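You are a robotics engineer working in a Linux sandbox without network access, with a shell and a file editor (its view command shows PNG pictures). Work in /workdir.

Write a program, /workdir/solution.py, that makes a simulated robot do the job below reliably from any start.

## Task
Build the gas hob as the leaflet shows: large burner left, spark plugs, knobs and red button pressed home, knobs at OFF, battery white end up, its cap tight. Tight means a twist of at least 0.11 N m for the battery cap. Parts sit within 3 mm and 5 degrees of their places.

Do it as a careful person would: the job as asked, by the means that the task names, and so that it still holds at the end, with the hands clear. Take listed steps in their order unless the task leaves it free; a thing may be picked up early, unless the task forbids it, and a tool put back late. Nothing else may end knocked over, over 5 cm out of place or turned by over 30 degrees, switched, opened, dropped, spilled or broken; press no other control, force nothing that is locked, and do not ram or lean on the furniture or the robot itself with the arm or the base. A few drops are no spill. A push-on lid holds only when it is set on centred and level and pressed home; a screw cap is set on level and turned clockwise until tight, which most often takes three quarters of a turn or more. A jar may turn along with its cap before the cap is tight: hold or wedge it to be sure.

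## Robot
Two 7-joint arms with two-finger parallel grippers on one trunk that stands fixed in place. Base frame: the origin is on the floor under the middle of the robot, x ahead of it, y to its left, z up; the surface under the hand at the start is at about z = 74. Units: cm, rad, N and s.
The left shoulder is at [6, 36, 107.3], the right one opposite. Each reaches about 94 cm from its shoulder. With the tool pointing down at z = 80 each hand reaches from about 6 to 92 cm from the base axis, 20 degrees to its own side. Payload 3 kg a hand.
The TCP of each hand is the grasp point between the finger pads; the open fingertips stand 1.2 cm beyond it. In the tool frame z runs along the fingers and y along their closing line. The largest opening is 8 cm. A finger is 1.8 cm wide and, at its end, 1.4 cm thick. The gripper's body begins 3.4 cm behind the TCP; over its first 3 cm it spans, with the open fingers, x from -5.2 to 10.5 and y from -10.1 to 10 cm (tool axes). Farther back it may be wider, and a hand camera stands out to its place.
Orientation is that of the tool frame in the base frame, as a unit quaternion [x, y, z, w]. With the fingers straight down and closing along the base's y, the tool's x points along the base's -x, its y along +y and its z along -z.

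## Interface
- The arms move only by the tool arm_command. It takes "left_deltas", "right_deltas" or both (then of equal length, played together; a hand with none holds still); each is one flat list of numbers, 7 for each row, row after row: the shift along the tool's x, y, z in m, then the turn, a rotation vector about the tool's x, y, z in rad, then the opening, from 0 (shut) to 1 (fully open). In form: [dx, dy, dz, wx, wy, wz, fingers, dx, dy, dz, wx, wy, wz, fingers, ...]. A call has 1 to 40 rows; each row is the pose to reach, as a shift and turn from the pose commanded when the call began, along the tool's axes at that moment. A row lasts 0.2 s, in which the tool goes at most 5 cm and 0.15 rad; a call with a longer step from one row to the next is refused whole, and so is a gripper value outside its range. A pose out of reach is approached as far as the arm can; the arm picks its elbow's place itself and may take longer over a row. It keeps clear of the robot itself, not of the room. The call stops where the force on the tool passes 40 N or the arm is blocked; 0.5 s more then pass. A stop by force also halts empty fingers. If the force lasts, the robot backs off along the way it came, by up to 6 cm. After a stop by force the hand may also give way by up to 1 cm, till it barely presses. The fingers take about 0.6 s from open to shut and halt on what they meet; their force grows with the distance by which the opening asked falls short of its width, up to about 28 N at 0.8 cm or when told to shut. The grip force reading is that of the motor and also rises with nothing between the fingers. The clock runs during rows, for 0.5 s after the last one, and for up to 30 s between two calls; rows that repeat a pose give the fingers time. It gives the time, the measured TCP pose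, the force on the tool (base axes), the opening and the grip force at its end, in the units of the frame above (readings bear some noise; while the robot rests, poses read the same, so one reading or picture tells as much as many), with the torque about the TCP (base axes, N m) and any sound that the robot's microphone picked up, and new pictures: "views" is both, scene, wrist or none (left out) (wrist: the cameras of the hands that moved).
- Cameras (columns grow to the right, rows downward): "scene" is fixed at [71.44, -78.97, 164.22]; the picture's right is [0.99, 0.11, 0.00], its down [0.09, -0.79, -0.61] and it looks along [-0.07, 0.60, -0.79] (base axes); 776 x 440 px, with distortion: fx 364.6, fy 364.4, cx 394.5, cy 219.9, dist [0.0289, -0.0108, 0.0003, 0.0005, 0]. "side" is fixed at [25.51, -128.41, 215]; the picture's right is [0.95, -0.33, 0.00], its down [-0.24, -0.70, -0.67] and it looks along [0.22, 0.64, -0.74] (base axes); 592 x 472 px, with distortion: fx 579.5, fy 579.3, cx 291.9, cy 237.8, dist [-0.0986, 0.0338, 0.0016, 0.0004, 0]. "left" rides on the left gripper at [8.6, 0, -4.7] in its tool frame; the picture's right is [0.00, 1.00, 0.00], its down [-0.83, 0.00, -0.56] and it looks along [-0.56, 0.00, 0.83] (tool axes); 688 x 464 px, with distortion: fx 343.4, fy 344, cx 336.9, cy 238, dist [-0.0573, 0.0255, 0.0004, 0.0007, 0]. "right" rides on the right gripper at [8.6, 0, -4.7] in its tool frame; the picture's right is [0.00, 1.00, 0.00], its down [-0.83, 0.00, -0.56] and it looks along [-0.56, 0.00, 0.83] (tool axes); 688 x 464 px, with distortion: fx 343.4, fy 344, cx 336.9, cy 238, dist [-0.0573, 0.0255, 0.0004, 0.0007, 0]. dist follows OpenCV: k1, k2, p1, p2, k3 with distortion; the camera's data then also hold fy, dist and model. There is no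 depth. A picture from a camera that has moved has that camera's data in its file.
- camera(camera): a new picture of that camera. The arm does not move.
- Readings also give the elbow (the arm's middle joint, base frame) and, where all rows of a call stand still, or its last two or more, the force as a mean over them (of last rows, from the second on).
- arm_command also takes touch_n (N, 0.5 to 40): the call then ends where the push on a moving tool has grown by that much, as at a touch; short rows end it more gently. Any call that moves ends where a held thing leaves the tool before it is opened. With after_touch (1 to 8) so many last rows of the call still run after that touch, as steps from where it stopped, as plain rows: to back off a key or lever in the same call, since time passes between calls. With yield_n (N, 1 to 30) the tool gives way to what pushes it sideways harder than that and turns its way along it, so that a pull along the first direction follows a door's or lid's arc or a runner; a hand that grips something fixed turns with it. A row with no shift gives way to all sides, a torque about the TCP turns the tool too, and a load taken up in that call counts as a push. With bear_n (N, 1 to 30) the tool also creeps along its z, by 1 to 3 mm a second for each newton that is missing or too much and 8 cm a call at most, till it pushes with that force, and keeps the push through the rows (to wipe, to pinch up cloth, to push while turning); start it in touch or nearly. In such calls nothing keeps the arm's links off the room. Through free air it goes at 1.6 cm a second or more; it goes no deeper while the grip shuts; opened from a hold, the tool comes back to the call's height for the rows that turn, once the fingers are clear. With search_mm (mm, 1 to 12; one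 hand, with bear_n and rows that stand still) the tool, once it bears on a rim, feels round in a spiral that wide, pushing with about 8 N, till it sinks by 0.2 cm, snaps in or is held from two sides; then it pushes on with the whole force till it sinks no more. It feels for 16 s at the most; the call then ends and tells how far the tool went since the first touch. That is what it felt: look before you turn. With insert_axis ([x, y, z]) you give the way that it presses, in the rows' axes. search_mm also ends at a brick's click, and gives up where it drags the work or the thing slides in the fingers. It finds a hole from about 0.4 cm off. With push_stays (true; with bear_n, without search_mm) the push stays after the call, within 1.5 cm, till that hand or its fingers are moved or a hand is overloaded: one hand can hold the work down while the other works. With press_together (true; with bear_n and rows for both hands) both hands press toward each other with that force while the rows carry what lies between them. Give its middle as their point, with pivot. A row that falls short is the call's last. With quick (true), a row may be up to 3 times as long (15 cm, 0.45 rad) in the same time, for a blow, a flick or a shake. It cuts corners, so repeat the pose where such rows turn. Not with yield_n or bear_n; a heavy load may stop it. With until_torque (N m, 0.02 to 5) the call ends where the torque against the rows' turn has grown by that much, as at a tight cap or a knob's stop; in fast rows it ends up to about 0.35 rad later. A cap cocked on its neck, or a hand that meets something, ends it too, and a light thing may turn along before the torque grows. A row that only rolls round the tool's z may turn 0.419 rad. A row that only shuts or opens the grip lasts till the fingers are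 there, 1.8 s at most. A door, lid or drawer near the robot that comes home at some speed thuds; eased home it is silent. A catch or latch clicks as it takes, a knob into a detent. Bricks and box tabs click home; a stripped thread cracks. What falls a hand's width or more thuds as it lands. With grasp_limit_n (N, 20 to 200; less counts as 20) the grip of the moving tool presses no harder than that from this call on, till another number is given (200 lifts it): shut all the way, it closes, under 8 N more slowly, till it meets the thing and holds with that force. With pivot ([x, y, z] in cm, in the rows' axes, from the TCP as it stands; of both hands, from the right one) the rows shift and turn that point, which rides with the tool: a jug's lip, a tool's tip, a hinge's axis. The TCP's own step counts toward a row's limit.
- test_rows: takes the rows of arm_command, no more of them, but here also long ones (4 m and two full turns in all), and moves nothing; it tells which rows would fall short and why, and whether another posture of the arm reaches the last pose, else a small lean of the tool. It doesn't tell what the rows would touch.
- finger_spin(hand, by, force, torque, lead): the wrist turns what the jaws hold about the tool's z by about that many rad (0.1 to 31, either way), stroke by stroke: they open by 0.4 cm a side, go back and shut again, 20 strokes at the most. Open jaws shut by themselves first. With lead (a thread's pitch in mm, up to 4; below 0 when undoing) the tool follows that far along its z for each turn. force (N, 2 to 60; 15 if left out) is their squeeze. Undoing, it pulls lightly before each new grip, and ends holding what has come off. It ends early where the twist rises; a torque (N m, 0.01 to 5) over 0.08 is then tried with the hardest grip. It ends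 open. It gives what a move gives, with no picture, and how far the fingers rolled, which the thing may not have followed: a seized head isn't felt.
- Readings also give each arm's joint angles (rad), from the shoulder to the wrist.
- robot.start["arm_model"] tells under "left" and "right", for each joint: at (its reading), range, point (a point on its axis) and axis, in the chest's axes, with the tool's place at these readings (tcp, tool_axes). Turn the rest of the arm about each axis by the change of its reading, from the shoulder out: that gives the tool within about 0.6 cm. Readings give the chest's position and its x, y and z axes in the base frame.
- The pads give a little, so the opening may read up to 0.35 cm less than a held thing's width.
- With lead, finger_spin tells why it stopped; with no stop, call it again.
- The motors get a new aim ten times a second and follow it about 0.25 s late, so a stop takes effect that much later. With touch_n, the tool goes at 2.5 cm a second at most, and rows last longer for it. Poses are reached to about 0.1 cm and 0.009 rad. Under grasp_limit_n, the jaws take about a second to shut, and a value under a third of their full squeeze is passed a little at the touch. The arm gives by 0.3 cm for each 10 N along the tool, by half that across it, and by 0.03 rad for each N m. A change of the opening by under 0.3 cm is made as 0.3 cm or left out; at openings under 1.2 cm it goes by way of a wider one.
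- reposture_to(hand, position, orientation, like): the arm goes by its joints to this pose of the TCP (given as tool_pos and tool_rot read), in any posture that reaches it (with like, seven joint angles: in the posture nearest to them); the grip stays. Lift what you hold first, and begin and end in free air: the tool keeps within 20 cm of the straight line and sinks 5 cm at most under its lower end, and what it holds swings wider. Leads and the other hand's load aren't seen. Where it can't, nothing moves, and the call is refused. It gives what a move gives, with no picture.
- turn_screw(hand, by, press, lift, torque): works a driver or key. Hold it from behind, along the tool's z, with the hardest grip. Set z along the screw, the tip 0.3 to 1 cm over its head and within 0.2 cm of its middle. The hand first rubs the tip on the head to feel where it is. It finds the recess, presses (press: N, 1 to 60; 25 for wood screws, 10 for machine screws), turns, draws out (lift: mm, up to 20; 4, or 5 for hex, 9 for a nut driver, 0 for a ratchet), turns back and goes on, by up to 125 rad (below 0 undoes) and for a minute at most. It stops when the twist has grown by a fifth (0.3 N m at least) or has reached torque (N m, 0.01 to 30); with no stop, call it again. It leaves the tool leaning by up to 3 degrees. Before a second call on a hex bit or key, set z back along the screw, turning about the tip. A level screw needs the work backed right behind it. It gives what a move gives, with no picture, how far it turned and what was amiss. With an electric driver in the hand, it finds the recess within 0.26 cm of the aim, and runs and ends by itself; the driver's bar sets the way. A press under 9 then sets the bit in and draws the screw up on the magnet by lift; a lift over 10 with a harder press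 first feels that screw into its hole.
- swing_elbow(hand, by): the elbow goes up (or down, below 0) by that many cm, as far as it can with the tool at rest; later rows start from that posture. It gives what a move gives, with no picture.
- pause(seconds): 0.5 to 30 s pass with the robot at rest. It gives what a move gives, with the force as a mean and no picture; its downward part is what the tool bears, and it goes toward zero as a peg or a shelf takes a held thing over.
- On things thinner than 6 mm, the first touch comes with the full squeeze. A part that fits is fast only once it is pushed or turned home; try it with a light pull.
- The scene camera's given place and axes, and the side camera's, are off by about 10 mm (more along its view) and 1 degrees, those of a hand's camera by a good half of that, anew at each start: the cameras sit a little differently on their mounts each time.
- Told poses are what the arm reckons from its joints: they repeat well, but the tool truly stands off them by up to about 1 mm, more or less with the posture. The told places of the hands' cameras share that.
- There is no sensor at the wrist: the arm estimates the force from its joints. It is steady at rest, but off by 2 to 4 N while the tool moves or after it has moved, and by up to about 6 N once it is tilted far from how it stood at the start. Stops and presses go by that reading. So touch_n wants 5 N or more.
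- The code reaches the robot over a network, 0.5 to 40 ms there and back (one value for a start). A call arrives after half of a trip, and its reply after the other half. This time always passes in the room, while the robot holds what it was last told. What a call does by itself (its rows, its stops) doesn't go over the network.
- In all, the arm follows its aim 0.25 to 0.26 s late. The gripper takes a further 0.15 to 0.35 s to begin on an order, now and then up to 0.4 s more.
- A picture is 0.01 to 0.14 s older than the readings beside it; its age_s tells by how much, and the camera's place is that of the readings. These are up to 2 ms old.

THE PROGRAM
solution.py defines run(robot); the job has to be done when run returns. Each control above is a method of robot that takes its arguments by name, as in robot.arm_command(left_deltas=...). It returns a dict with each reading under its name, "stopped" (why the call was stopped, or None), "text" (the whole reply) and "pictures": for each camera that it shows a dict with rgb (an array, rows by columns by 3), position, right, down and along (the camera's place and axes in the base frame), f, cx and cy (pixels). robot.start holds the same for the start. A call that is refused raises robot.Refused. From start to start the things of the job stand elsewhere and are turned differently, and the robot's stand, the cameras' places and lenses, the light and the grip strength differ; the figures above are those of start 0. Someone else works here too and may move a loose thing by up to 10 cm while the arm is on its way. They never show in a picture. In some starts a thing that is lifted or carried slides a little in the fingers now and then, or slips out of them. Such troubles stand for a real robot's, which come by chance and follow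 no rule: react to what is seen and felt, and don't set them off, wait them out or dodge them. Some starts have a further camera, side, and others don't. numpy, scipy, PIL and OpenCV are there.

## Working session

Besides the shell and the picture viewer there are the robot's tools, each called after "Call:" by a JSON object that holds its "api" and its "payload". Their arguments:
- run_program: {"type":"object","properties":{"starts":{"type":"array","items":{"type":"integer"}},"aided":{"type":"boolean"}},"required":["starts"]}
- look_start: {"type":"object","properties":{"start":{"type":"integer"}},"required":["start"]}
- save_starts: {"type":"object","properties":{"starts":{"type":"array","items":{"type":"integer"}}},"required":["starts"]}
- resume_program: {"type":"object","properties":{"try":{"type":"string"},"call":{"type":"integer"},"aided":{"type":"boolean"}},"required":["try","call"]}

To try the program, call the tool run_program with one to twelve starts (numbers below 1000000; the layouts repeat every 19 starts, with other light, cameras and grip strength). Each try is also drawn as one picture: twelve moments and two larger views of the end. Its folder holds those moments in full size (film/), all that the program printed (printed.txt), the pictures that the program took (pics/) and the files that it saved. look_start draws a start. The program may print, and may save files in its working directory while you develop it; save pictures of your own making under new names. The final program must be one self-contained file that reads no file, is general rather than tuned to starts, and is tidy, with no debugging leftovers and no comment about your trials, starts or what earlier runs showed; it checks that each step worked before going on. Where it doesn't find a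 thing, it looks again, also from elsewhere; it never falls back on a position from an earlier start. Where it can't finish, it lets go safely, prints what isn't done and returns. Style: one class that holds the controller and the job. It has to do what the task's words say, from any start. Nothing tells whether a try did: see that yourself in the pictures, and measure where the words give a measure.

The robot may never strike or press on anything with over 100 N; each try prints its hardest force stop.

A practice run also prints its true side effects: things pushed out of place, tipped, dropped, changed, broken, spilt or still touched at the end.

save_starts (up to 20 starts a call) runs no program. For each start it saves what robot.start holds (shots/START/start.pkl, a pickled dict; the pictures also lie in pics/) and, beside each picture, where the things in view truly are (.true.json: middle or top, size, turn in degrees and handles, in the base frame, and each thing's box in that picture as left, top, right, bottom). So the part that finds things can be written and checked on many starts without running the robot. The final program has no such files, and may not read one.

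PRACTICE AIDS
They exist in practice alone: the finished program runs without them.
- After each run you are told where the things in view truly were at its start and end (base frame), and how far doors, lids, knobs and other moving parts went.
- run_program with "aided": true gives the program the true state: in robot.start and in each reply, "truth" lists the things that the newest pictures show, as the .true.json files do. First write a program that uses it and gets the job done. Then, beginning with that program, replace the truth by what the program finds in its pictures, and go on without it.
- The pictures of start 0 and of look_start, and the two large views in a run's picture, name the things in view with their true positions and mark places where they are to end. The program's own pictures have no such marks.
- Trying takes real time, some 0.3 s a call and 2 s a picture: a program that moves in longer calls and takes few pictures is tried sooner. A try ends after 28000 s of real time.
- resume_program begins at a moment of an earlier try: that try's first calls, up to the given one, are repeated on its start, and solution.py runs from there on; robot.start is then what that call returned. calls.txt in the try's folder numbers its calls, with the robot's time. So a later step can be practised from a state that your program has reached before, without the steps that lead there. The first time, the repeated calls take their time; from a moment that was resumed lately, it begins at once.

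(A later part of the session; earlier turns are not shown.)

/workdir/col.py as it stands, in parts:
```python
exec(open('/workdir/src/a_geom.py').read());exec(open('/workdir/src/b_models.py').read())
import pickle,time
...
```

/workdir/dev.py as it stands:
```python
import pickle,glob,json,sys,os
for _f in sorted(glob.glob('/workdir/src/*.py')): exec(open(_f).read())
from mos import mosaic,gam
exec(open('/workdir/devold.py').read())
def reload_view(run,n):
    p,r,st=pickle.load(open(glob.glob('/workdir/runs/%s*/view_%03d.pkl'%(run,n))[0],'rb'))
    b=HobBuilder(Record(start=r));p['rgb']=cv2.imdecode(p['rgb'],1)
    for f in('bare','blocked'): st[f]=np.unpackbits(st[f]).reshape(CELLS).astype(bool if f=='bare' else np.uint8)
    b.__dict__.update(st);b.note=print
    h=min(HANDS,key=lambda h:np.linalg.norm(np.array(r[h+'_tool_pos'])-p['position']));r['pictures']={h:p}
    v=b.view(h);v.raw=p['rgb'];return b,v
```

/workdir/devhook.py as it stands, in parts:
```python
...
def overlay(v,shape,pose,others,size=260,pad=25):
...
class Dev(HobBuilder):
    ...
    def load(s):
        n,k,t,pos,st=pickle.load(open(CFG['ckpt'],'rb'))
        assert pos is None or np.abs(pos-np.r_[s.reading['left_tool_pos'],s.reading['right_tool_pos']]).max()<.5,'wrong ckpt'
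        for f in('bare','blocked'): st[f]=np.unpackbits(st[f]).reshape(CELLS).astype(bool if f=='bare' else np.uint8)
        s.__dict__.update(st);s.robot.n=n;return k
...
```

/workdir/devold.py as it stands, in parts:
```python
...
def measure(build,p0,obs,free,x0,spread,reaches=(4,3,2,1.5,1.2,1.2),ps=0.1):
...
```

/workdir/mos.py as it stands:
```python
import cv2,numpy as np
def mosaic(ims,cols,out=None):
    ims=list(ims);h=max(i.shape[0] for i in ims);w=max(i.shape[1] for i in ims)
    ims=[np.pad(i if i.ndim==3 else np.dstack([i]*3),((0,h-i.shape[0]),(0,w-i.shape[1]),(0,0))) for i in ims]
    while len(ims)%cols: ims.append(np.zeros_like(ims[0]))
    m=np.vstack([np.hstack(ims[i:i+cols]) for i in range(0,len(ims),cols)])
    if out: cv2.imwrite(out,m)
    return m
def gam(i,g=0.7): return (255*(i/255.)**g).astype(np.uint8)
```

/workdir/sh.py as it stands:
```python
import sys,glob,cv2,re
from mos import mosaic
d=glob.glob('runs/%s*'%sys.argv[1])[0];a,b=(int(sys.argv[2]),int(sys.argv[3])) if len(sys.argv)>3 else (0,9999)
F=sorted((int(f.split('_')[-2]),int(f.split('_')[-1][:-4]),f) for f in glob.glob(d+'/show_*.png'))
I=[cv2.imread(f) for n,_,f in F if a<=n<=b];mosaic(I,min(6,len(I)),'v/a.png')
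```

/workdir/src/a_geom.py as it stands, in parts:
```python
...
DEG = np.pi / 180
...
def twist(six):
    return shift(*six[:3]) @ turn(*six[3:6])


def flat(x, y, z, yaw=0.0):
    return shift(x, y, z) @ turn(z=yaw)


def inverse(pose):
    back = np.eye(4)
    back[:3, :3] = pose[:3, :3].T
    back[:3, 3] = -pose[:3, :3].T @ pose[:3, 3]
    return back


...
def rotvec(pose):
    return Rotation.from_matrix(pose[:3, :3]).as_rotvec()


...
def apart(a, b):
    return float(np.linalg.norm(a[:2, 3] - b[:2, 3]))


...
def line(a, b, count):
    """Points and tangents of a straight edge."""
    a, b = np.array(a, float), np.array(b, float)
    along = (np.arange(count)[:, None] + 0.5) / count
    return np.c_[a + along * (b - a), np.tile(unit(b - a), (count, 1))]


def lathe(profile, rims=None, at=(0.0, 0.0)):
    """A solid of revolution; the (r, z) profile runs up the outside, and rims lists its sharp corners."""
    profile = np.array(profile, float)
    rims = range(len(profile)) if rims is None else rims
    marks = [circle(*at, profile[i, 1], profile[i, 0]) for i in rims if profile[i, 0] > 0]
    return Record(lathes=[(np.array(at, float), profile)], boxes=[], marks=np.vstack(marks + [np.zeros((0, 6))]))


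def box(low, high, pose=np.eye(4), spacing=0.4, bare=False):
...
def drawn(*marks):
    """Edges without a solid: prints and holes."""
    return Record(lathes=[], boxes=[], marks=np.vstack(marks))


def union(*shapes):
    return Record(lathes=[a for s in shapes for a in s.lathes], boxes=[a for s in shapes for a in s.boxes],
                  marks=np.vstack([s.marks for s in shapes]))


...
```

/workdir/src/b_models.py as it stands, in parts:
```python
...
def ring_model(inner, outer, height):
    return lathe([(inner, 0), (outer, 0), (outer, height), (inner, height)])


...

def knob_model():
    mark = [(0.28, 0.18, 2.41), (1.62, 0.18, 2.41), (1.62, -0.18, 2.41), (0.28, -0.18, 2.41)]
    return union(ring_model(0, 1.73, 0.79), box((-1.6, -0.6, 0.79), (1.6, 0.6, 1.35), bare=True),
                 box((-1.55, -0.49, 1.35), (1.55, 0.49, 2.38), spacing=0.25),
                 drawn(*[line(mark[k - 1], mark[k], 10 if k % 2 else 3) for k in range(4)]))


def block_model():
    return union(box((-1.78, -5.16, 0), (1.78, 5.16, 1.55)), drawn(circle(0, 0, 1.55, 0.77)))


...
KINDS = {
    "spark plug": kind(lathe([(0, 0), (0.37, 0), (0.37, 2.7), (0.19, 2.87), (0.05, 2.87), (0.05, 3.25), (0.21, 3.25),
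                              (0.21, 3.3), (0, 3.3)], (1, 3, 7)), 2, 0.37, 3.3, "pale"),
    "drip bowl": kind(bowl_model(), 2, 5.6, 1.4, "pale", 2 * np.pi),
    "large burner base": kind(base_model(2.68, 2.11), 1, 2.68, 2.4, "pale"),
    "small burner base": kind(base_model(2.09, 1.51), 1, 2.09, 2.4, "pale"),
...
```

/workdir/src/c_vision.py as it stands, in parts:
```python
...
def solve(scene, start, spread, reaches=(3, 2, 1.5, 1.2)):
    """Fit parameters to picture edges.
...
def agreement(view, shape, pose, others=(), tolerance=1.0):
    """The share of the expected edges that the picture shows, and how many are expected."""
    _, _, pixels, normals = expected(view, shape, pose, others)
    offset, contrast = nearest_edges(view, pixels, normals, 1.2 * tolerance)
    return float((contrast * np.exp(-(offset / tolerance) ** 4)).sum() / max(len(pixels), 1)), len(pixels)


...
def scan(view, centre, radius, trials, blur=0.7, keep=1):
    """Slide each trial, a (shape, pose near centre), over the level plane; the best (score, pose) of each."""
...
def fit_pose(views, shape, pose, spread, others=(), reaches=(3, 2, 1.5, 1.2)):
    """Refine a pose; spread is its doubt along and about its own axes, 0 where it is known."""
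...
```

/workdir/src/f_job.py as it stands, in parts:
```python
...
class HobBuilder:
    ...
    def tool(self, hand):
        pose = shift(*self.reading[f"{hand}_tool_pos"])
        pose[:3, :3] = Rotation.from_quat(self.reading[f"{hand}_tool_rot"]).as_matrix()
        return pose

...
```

```bash
cd /workdir && grep -v -e settle -e ' hob ' runs/014_start20/log.txt | cut -c1-150; python3 sh.py 014
```

```text
#222 plan right 0.78 [ 49.  18.  76. 121.  -0.   0.] [59. -9. 83. -5. -0.  0.]
   #223 arm_command {'views': 'wrist'} stops so far: 1, the hardest at 40 N
#223 close look 0.78 [ 0.   -0.04  0.  ] -1
   #224 arm_command {} stops so far: 1, the hardest at 40 N
   #225 arm_command {'touch_n': 10} stops so far: 1, the hardest at 40 N
   #226 arm_command {} stops so far: 1, the hardest at 40 N
   #227 arm_command {} stops so far: 1, the hardest at 40 N
   #228 arm_command {} stops so far: 1, the hardest at 40 N
   #229 arm_command {} stops so far: 1, the hardest at 40 N
#229 gripped 1.25 30.1 [-0.1, 0.4, 0.5]
   #230 arm_command {} stops so far: 1, the hardest at 40 N
   #231 arm_command {'views': 'wrist'} stops so far: 1, the hardest at 40 N
#231 held 0.87 [0.05 0.01 0.01] [-0.  -0.4 -0.2]
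   #232 arm_command {} stops so far: 1, the hardest at 40 N
   #233 arm_command {} stops so far: 1, the hardest at 40 N
   #234 arm_command {} stops so far: 1, the hardest at 40 N
   #235 arm_command {} stops so far: 1, the hardest at 40 N
   #236 arm_command {'touch_n': 10} stops so far: 1, the hardest at 40 N
#236 lowered [0.03 0.02 0.15] [-2.7, -0.6, 5.5] None
   #237 arm_command {'bear_n': 25} heard: snap | stops so far: 1, the hardest at 40 N
#237 pressed [-0.04 -0.01  0.06] [-10.2, -5.9, 24.1] None
   #238 arm_command {} stops so far: 1, the hardest at 40 N
   #239 arm_command {'views': 'wrist'} stops so far: 1, the hardest at 40 N
#239 check 0.79 [-0.04  0.01  0.07] [ 0.2 -0.3  0.3]
```

View /workdir/v/a.png

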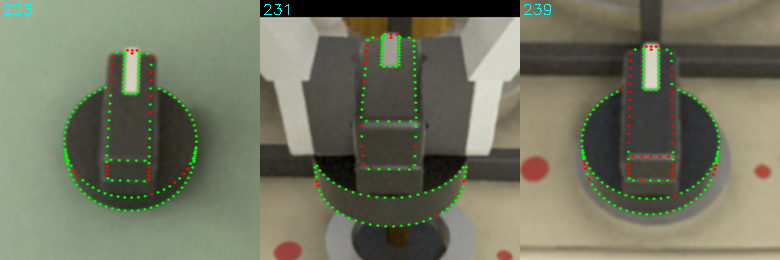

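```bash
cd /workdir && cat > t1.py <<'E'
from dev import *
import time
b,v=reload_view('013',108);held=b.held;shape=KINDS[held.name].shape
t0=time.time();ims=[overlay(v,[(shape,v.tool@held.pose,())],480,dots=False)]
trials=[(shape,v.tool@twist([0,0,z,0,p*DEG,0])@held.pose) for z in np.arange(-.3,1,.3) for p in range(-24,25,6)]
F=sorted(scan(v,(v.tool@held.pose)[:3,3]+[0,0,1],.6,trials,1.0),key=lambda e:-e[0])
for sc,P in F[:5]:
    P0=inverse(v.tool)@P
    x=solve(lambda x:[(v,v.pose,shape,v.tool@twist(x)@P0,())],np.zeros(6),(.1,.1,.1,.02,.1,.05),(5,3,2,1.5,1.2))
    P=twist(x)@P0;d=P@inverse(held.pose)
    print(round(sc,2),round(agreement(v,shape,v.tool@P,tolerance=1.5)[0],2),d[:3,3].round(2),(rotvec(d)/DEG).round(1))
    ims.append(overlay(v,[(shape,v.tool@P,())],480))
print(time.time()-t0)
ims=ims[:3]
O=[]
for n in (223,231,239):
    b,v=reload_view('014',n)
    P=v.tool@b.held.pose if b.held else min([t for t in b.things if t.name=='knob'],key=lambda t:apart(t.pose,v.tool)).pose
    O.append((v,fit_pose([v],KINDS['knob'].shape,P,(.1,.1,.02,0,0,.02),reaches=(6,4,3,2))))
def knob(p):
    g=Record(**p);return union(lathe([(0,0),(g.r,0),(g.r,g.h),(0,g.h)]),box((-g.l,-g.w,g.h),(g.l,g.w,g.top),spacing=.25),drawn(line((g.a,g.m,g.top+.05),(g.b,g.m,g.top+.05),8),line((g.a,-g.m,g.top+.05),(g.b,-g.m,g.top+.05),8),line((g.a,g.m,g.top+.05),(g.a,-g.m,g.top+.05),3),line((g.b,g.m,g.top+.05),(g.b,-g.m,g.top+.05),3)))
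p=dict(r=1.73,h=.79,l=1.58,w=.62,top=2.33,a=.28,b=1.62,m=.18)
obs=lambda x:[(v,v.pose,P@flat(*x[4*i:4*i+4]),()) for i,(v,P) in enumerate(O)]
x,p=measure(knob,p,obs,list(p),np.zeros(12),[.1,.1,.01,.03]*3,(3,2,1.5,1.2),.3)
ims+=[overlay(v,[(knob(p),H,())],480,cam=c) for v,c,H,_ in obs(x)]
mosaic(ims,3,'v/a.png')
E
python3 t1.py
```

```text
0.22 0.91 [0.19 0.02 0.12] [-0.2 -0.7 -0.2]
0.19 0.63 [0.41 0.02 0.01] [-0.5  0.2 -0. ]
0.19 0.42 [-1.   -0.14  0.61] [ 0.4 -5.1 -0.4]
0.18 0.91 [0.18 0.02 0.12] [-0.2 -0.7 -0.2]
0.18 0.65 [0.12 0.01 0.26] [-0.4  3.1  0.2]
0.3081333637237549
   r=1.738(0.01) h=0.800(0.01) l=1.609(0.01) w=0.665(0.01) top=2.331(0.02) a=0.310(0.02) b=1.754(0.03) m=0.171(0.01) | w 0.61
```

View /workdir/v/a.png

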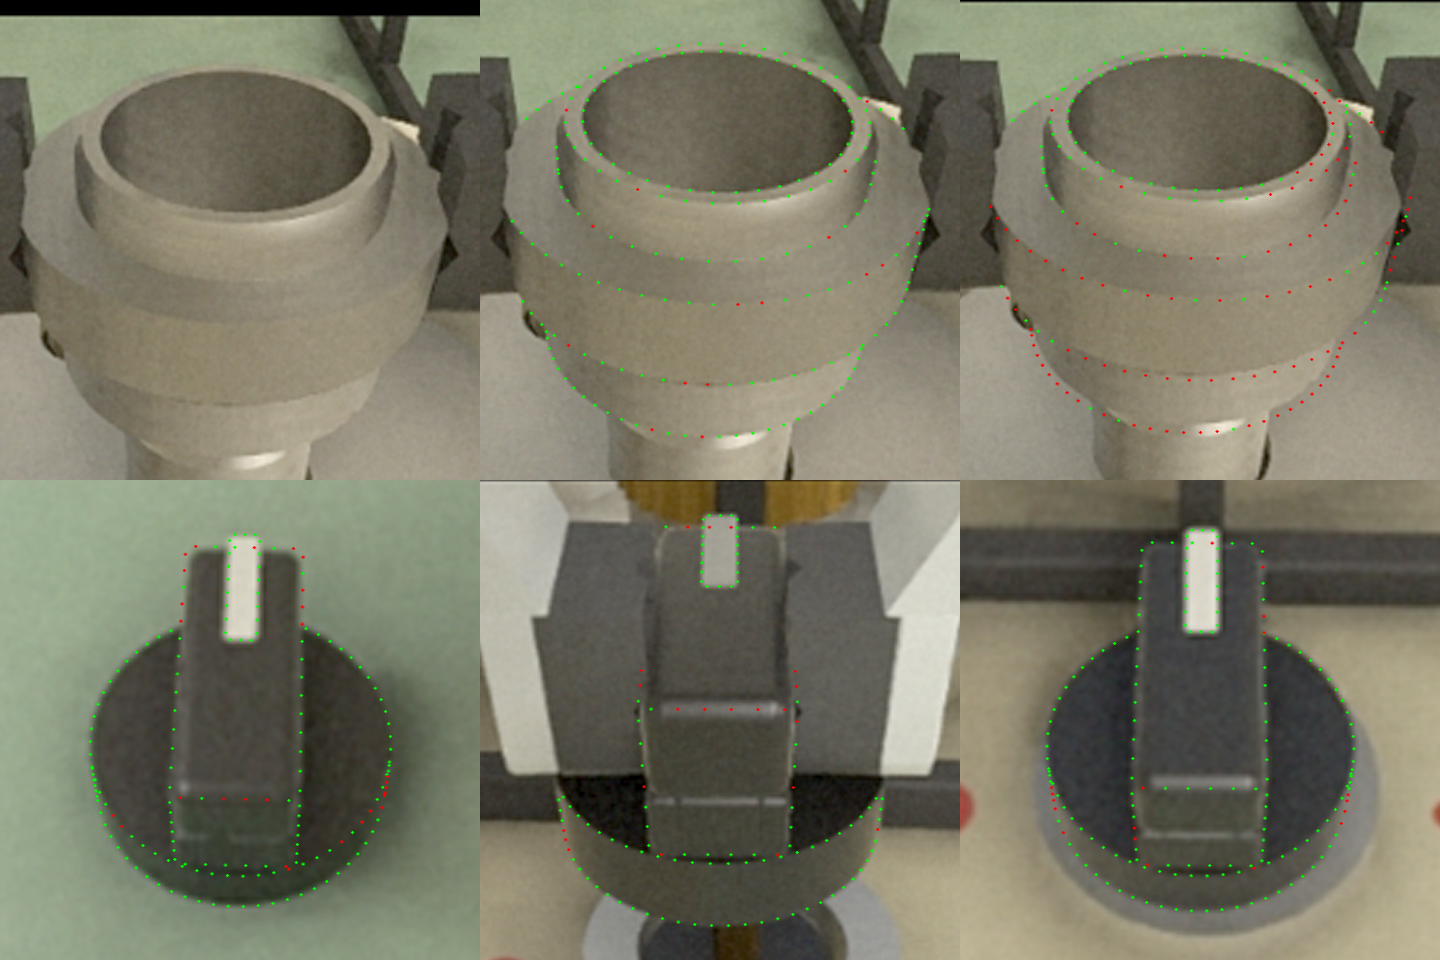

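```bash
cd /workdir && python3 - <<'E'
import pickle
p,r,st=pickle.load(open('runs/014_start20/view_239.pkl','rb'));print(r.keys());print(r['text'][:1500])
p='src/b_models.py';s=open(p).read()
a=s.index('def knob_model');b=s.index('def block_model')
s=s[:a]+'''def knob_model():
    mark = [(0.31, 0.17, 2.39), (1.75, 0.17, 2.39), (1.75, -0.17, 2.39), (0.31, -0.17, 2.39)]
    return union(ring_model(0, 1.735, 0.8), box((-1.6, -0.645, 0.8), (1.6, 0.645, 2.34), spacing=0.25),
                 drawn(*[line(mark[k - 1], mark[k], 10 if k % 2 else 3) for k in range(4)]))


'''+s[b:]
open(p,'w').write(s)
E
sed -n 1,200p src/f_job.py | grep -n "def " 
```

```text
dict_keys(['stopped', 'text', 'time_s', 'left_tool_pos', 'left_tool_rot', 'left_ft_force', 'left_moment', 'left_opening', 'left_gripper_force', 'left_joint angles', 'left_elbow', 'right_tool_pos', 'right_tool_rot', 'right_ft_force', 'right_moment', 'right_opening', 'right_gripper_force', 'right_joint angles', 'right_elbow', "right joints allow a turn about the tool's z of", 'chest position', 'chest axes', 'stops so far'])
time_s: 473.4
left_tool_pos: [35.82, 36.02, 112.11]
left_tool_rot: [0.0, 1.0, 0.0, 0.004]
left_ft_force: [-1.5, -1.2, 0.3]
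left_moment: [0.08, -0.16, -0.1]
left_opening: 5.18
left_gripper_force: 0.0
left_joint angles: [0.38, -0.895, -0.302, 2.667, -0.241, 1.347, 0.241]
left_elbow: [-11.4, 45.6, 133.2]
right_tool_pos: [59.48, -9.06, 90.12]
right_tool_rot: [0.041, 0.999, -0.006, -0.002]
right_ft_force: [1.3, 0.1, -0.8]
right_moment: [-0.12, 0.11, -0.18]
right_opening: 2.45
right_gripper_force: 0.1
right_joint angles: [-0.051, 0.436, 0.541, 2.014, -0.326, 0.784, 0.768]
right_elbow: [25.91, -32.8, 133.01]
right joints allow a turn about the tool's z of: [1.396, -4.887]
chest position: [0.0, -0.02, 107.31]
chest axes: [[1.0, 0.0, 0.0], [0.0, 1.0, 0.0], [0.0, 0.0, 1.0]]
stops so far: 1, the hardest at 40 N
11:    def __init__(self, robot):
24:    def tool(self, hand):
29:    def command(self, hand, poses, **options):
38:    def move(self, hand, *poses, pace=4.5, **options):
46:    def set_opening(self, hand, opening):
50:    def height_map(self, margin, without=(), hollow=None):
60:    def travel(self, hand, goal, **options):
66:    def cross(self, hand, goal, **options):
81:    def rest_pose(hand):
86:    def view(self, hand):
92:    def mounted(self, view):
100:    def look(self, hand, pose):
104:    def look_at(self, hand, point, distance, yaw, tilt):
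113:    def screens(self, without=()):
118:    def locate_hob(self):
131:    def calibrate(self, hand):
140:    def survey_views(self, hand):
145:    def sightings(self, view, known):
155:    def survey(self, views):
172:    def fit_costs(self, hand, name, hold, pose, maps):
187:    def maps_at(self, name, pose, without):
191:    def plan(self, thing, seat):
```

```bash
cd /workdir; ls; wc -l src/*.py; cat build.py; cat devhook.py; cat cfg.json
```

```text
__pycache__
ba0.py
ba1.py
build.py
cal4.pkl
cal9.pkl
cam.py
cfg.json
col.py
dev.py
devhook.py
devold.py
hob4.pkl
hook1.py
lib.py
m_bowl.py
m_hob.py
m_knob.py
m_more.py
m_parts.py
mos.py
pics
runs
sh.py
shots
side.py
solution.py
src
start0
states
summ.py
t1.py
t_cal.py
t_sur.py
v
x1.py
  171 src/a_geom.py
  117 src/b_models.py
  264 src/c_vision.py
  140 src/d_survey.py
  137 src/e_plan.py
  348 src/f_job.py
 1177 total
import sys,glob
s=''.join(open(f).read().rstrip('\n')+'\n\n\n' for f in sorted(glob.glob('/workdir/src/*.py'))).rstrip('\n')+'\n'
if len(sys.argv)>1: s+="\n\nexec(open('/workdir/%s').read())\n"%sys.argv[1]
open('/workdir/solution.py','w').write(s)
import pickle,time,json,glob,os,re,sys
sys.path.insert(0,'/workdir')
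from mos import mosaic,gam
np.set_printoptions(suppress=True,linewidth=200)
class Counting:
    def __init__(s,r): s.r=r;s.n=0;s.start=r.start;s.Refused=r.Refused;s.log=open('log.txt','w')
    def __getattr__(s,k):
        def f(**a):
            s.n+=1;o=getattr(s.r,k)(**a)
            extra=[l for l in o['text'].splitlines() if not re.match(r'(left|right)[_ ]|chest|time_s',l)]
            if extra: print('   #%d'%s.n,k,{x:y for x,y in a.items() if 'deltas' not in x},' | '.join(extra)[:400],file=s.log,flush=True)
            return o
        return f
def overlay(v,shape,pose,others,size=260,pad=25):
    _,_,px,nn=expected(v,shape,pose,others)
    if not len(px): return np.zeros((size,size,3),np.uint8)
    c=(px.min(0)+px.max(0))/2;half=np.ptp(px,axis=0).max()/2+pad;k=size/(2*half)
    A=np.array([[-k,0,size/2+k*c[0]],[0,-k,size/2+k*c[1]]])
    im=gam(cv2.warpAffine(np.clip(v.rgb,0,255).astype(np.uint8)[...,::-1],A,(size,size),flags=cv2.INTER_CUBIC),.7).copy()
    off,con=nearest_edges(v,px,nn,2)
    for p,o,cc in zip(px@A[:,:2].T+A[:,2],off,con):
        cv2.circle(im,(int(p[0]*16),int(p[1]*16)),12,(0,255,0) if abs(o)<1 and cc>.3 else (0,0,255),-1,cv2.LINE_AA,4)
    return im
class Dev(HobBuilder):
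    ims=[]
    def note(s,*w): print('#%d'%s.robot.n,*[round(float(x),2) if isinstance(x,(float,np.floating)) else x for x in w],file=s.robot.log,flush=True)
    def show(s,v,name,pose,others):
        im=overlay(v,KINDS[name].shape,pose,others);cv2.putText(im,'%d'%s.robot.n,(2,14),0,.5,(255,255,0));s.ims.append(im)
        cv2.imwrite('show_%03d_%d.png'%(s.robot.n,len(s.ims)),im)
    def view(s,hand):
        v=super().view(hand);p=dict(s.reading['pictures'][hand]);p['rgb']=cv2.imencode('.png',p['rgb'])[1]
        pickle.dump((p,{k:x for k,x in s.reading.items() if k!='pictures'},s.state()),open('view_%03d.pkl'%s.robot.n,'wb'));return v
    def state(s): return {k:(np.packbits(v) if k in('bare','blocked') else v) for k,v in s.__dict__.items() if k not in('robot','reading')}
    def key(s): return '%.0f_%.0f_%.0f_%.0f'%(*s.reading['left_tool_pos'][:2],*s.reading['right_tool_pos'][:2])
    def save(s,k):
        pickle.dump((s.robot.n,k,s.reading['time_s'],np.r_[s.reading['left_tool_pos'],s.reading['right_tool_pos']],s.state()),open('ckpt_%03d.pkl'%s.robot.n,'wb'))
    def load(s):
        n,k,t,pos,st=pickle.load(open(CFG['ckpt'],'rb'))
        assert pos is None or np.abs(pos-np.r_[s.reading['left_tool_pos'],s.reading['right_tool_pos']]).max()<.5,'wrong ckpt'
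        for f in('bare','blocked'): st[f]=np.unpackbits(st[f]).reshape(CELLS).astype(bool if f=='bare' else np.uint8)
        s.__dict__.update(st);s.robot.n=n;return k
CFG=json.load(open('/workdir/cfg.json'))
def run(robot):
    t0=time.time();b=Dev(Counting(robot));k0=0
    if robot.start['time_s']>1: k0=b.load()
    else:
        b.locate_hob();V=[]
        for h in ('right','left'):
            b.calibrate(h);V+=b.survey_views(h)
        b.survey(V)
    if CFG.get('script'): return exec(open('/workdir/'+CFG['script']).read(),dict(globals(),b=b))
    for k in CFG.get('steps') or range(k0,CFG.get('end',len(STEPS))):
        b.save(k);b.note('=====',k,STEPS[k].name,'wall',round(time.time()-t0))
        b.fit_part(STEPS[k])
    b.save(k+1)
{"ckpt":"/workdir/runs/013_start20/ckpt_222.pkl","script":"x1.py"}
```

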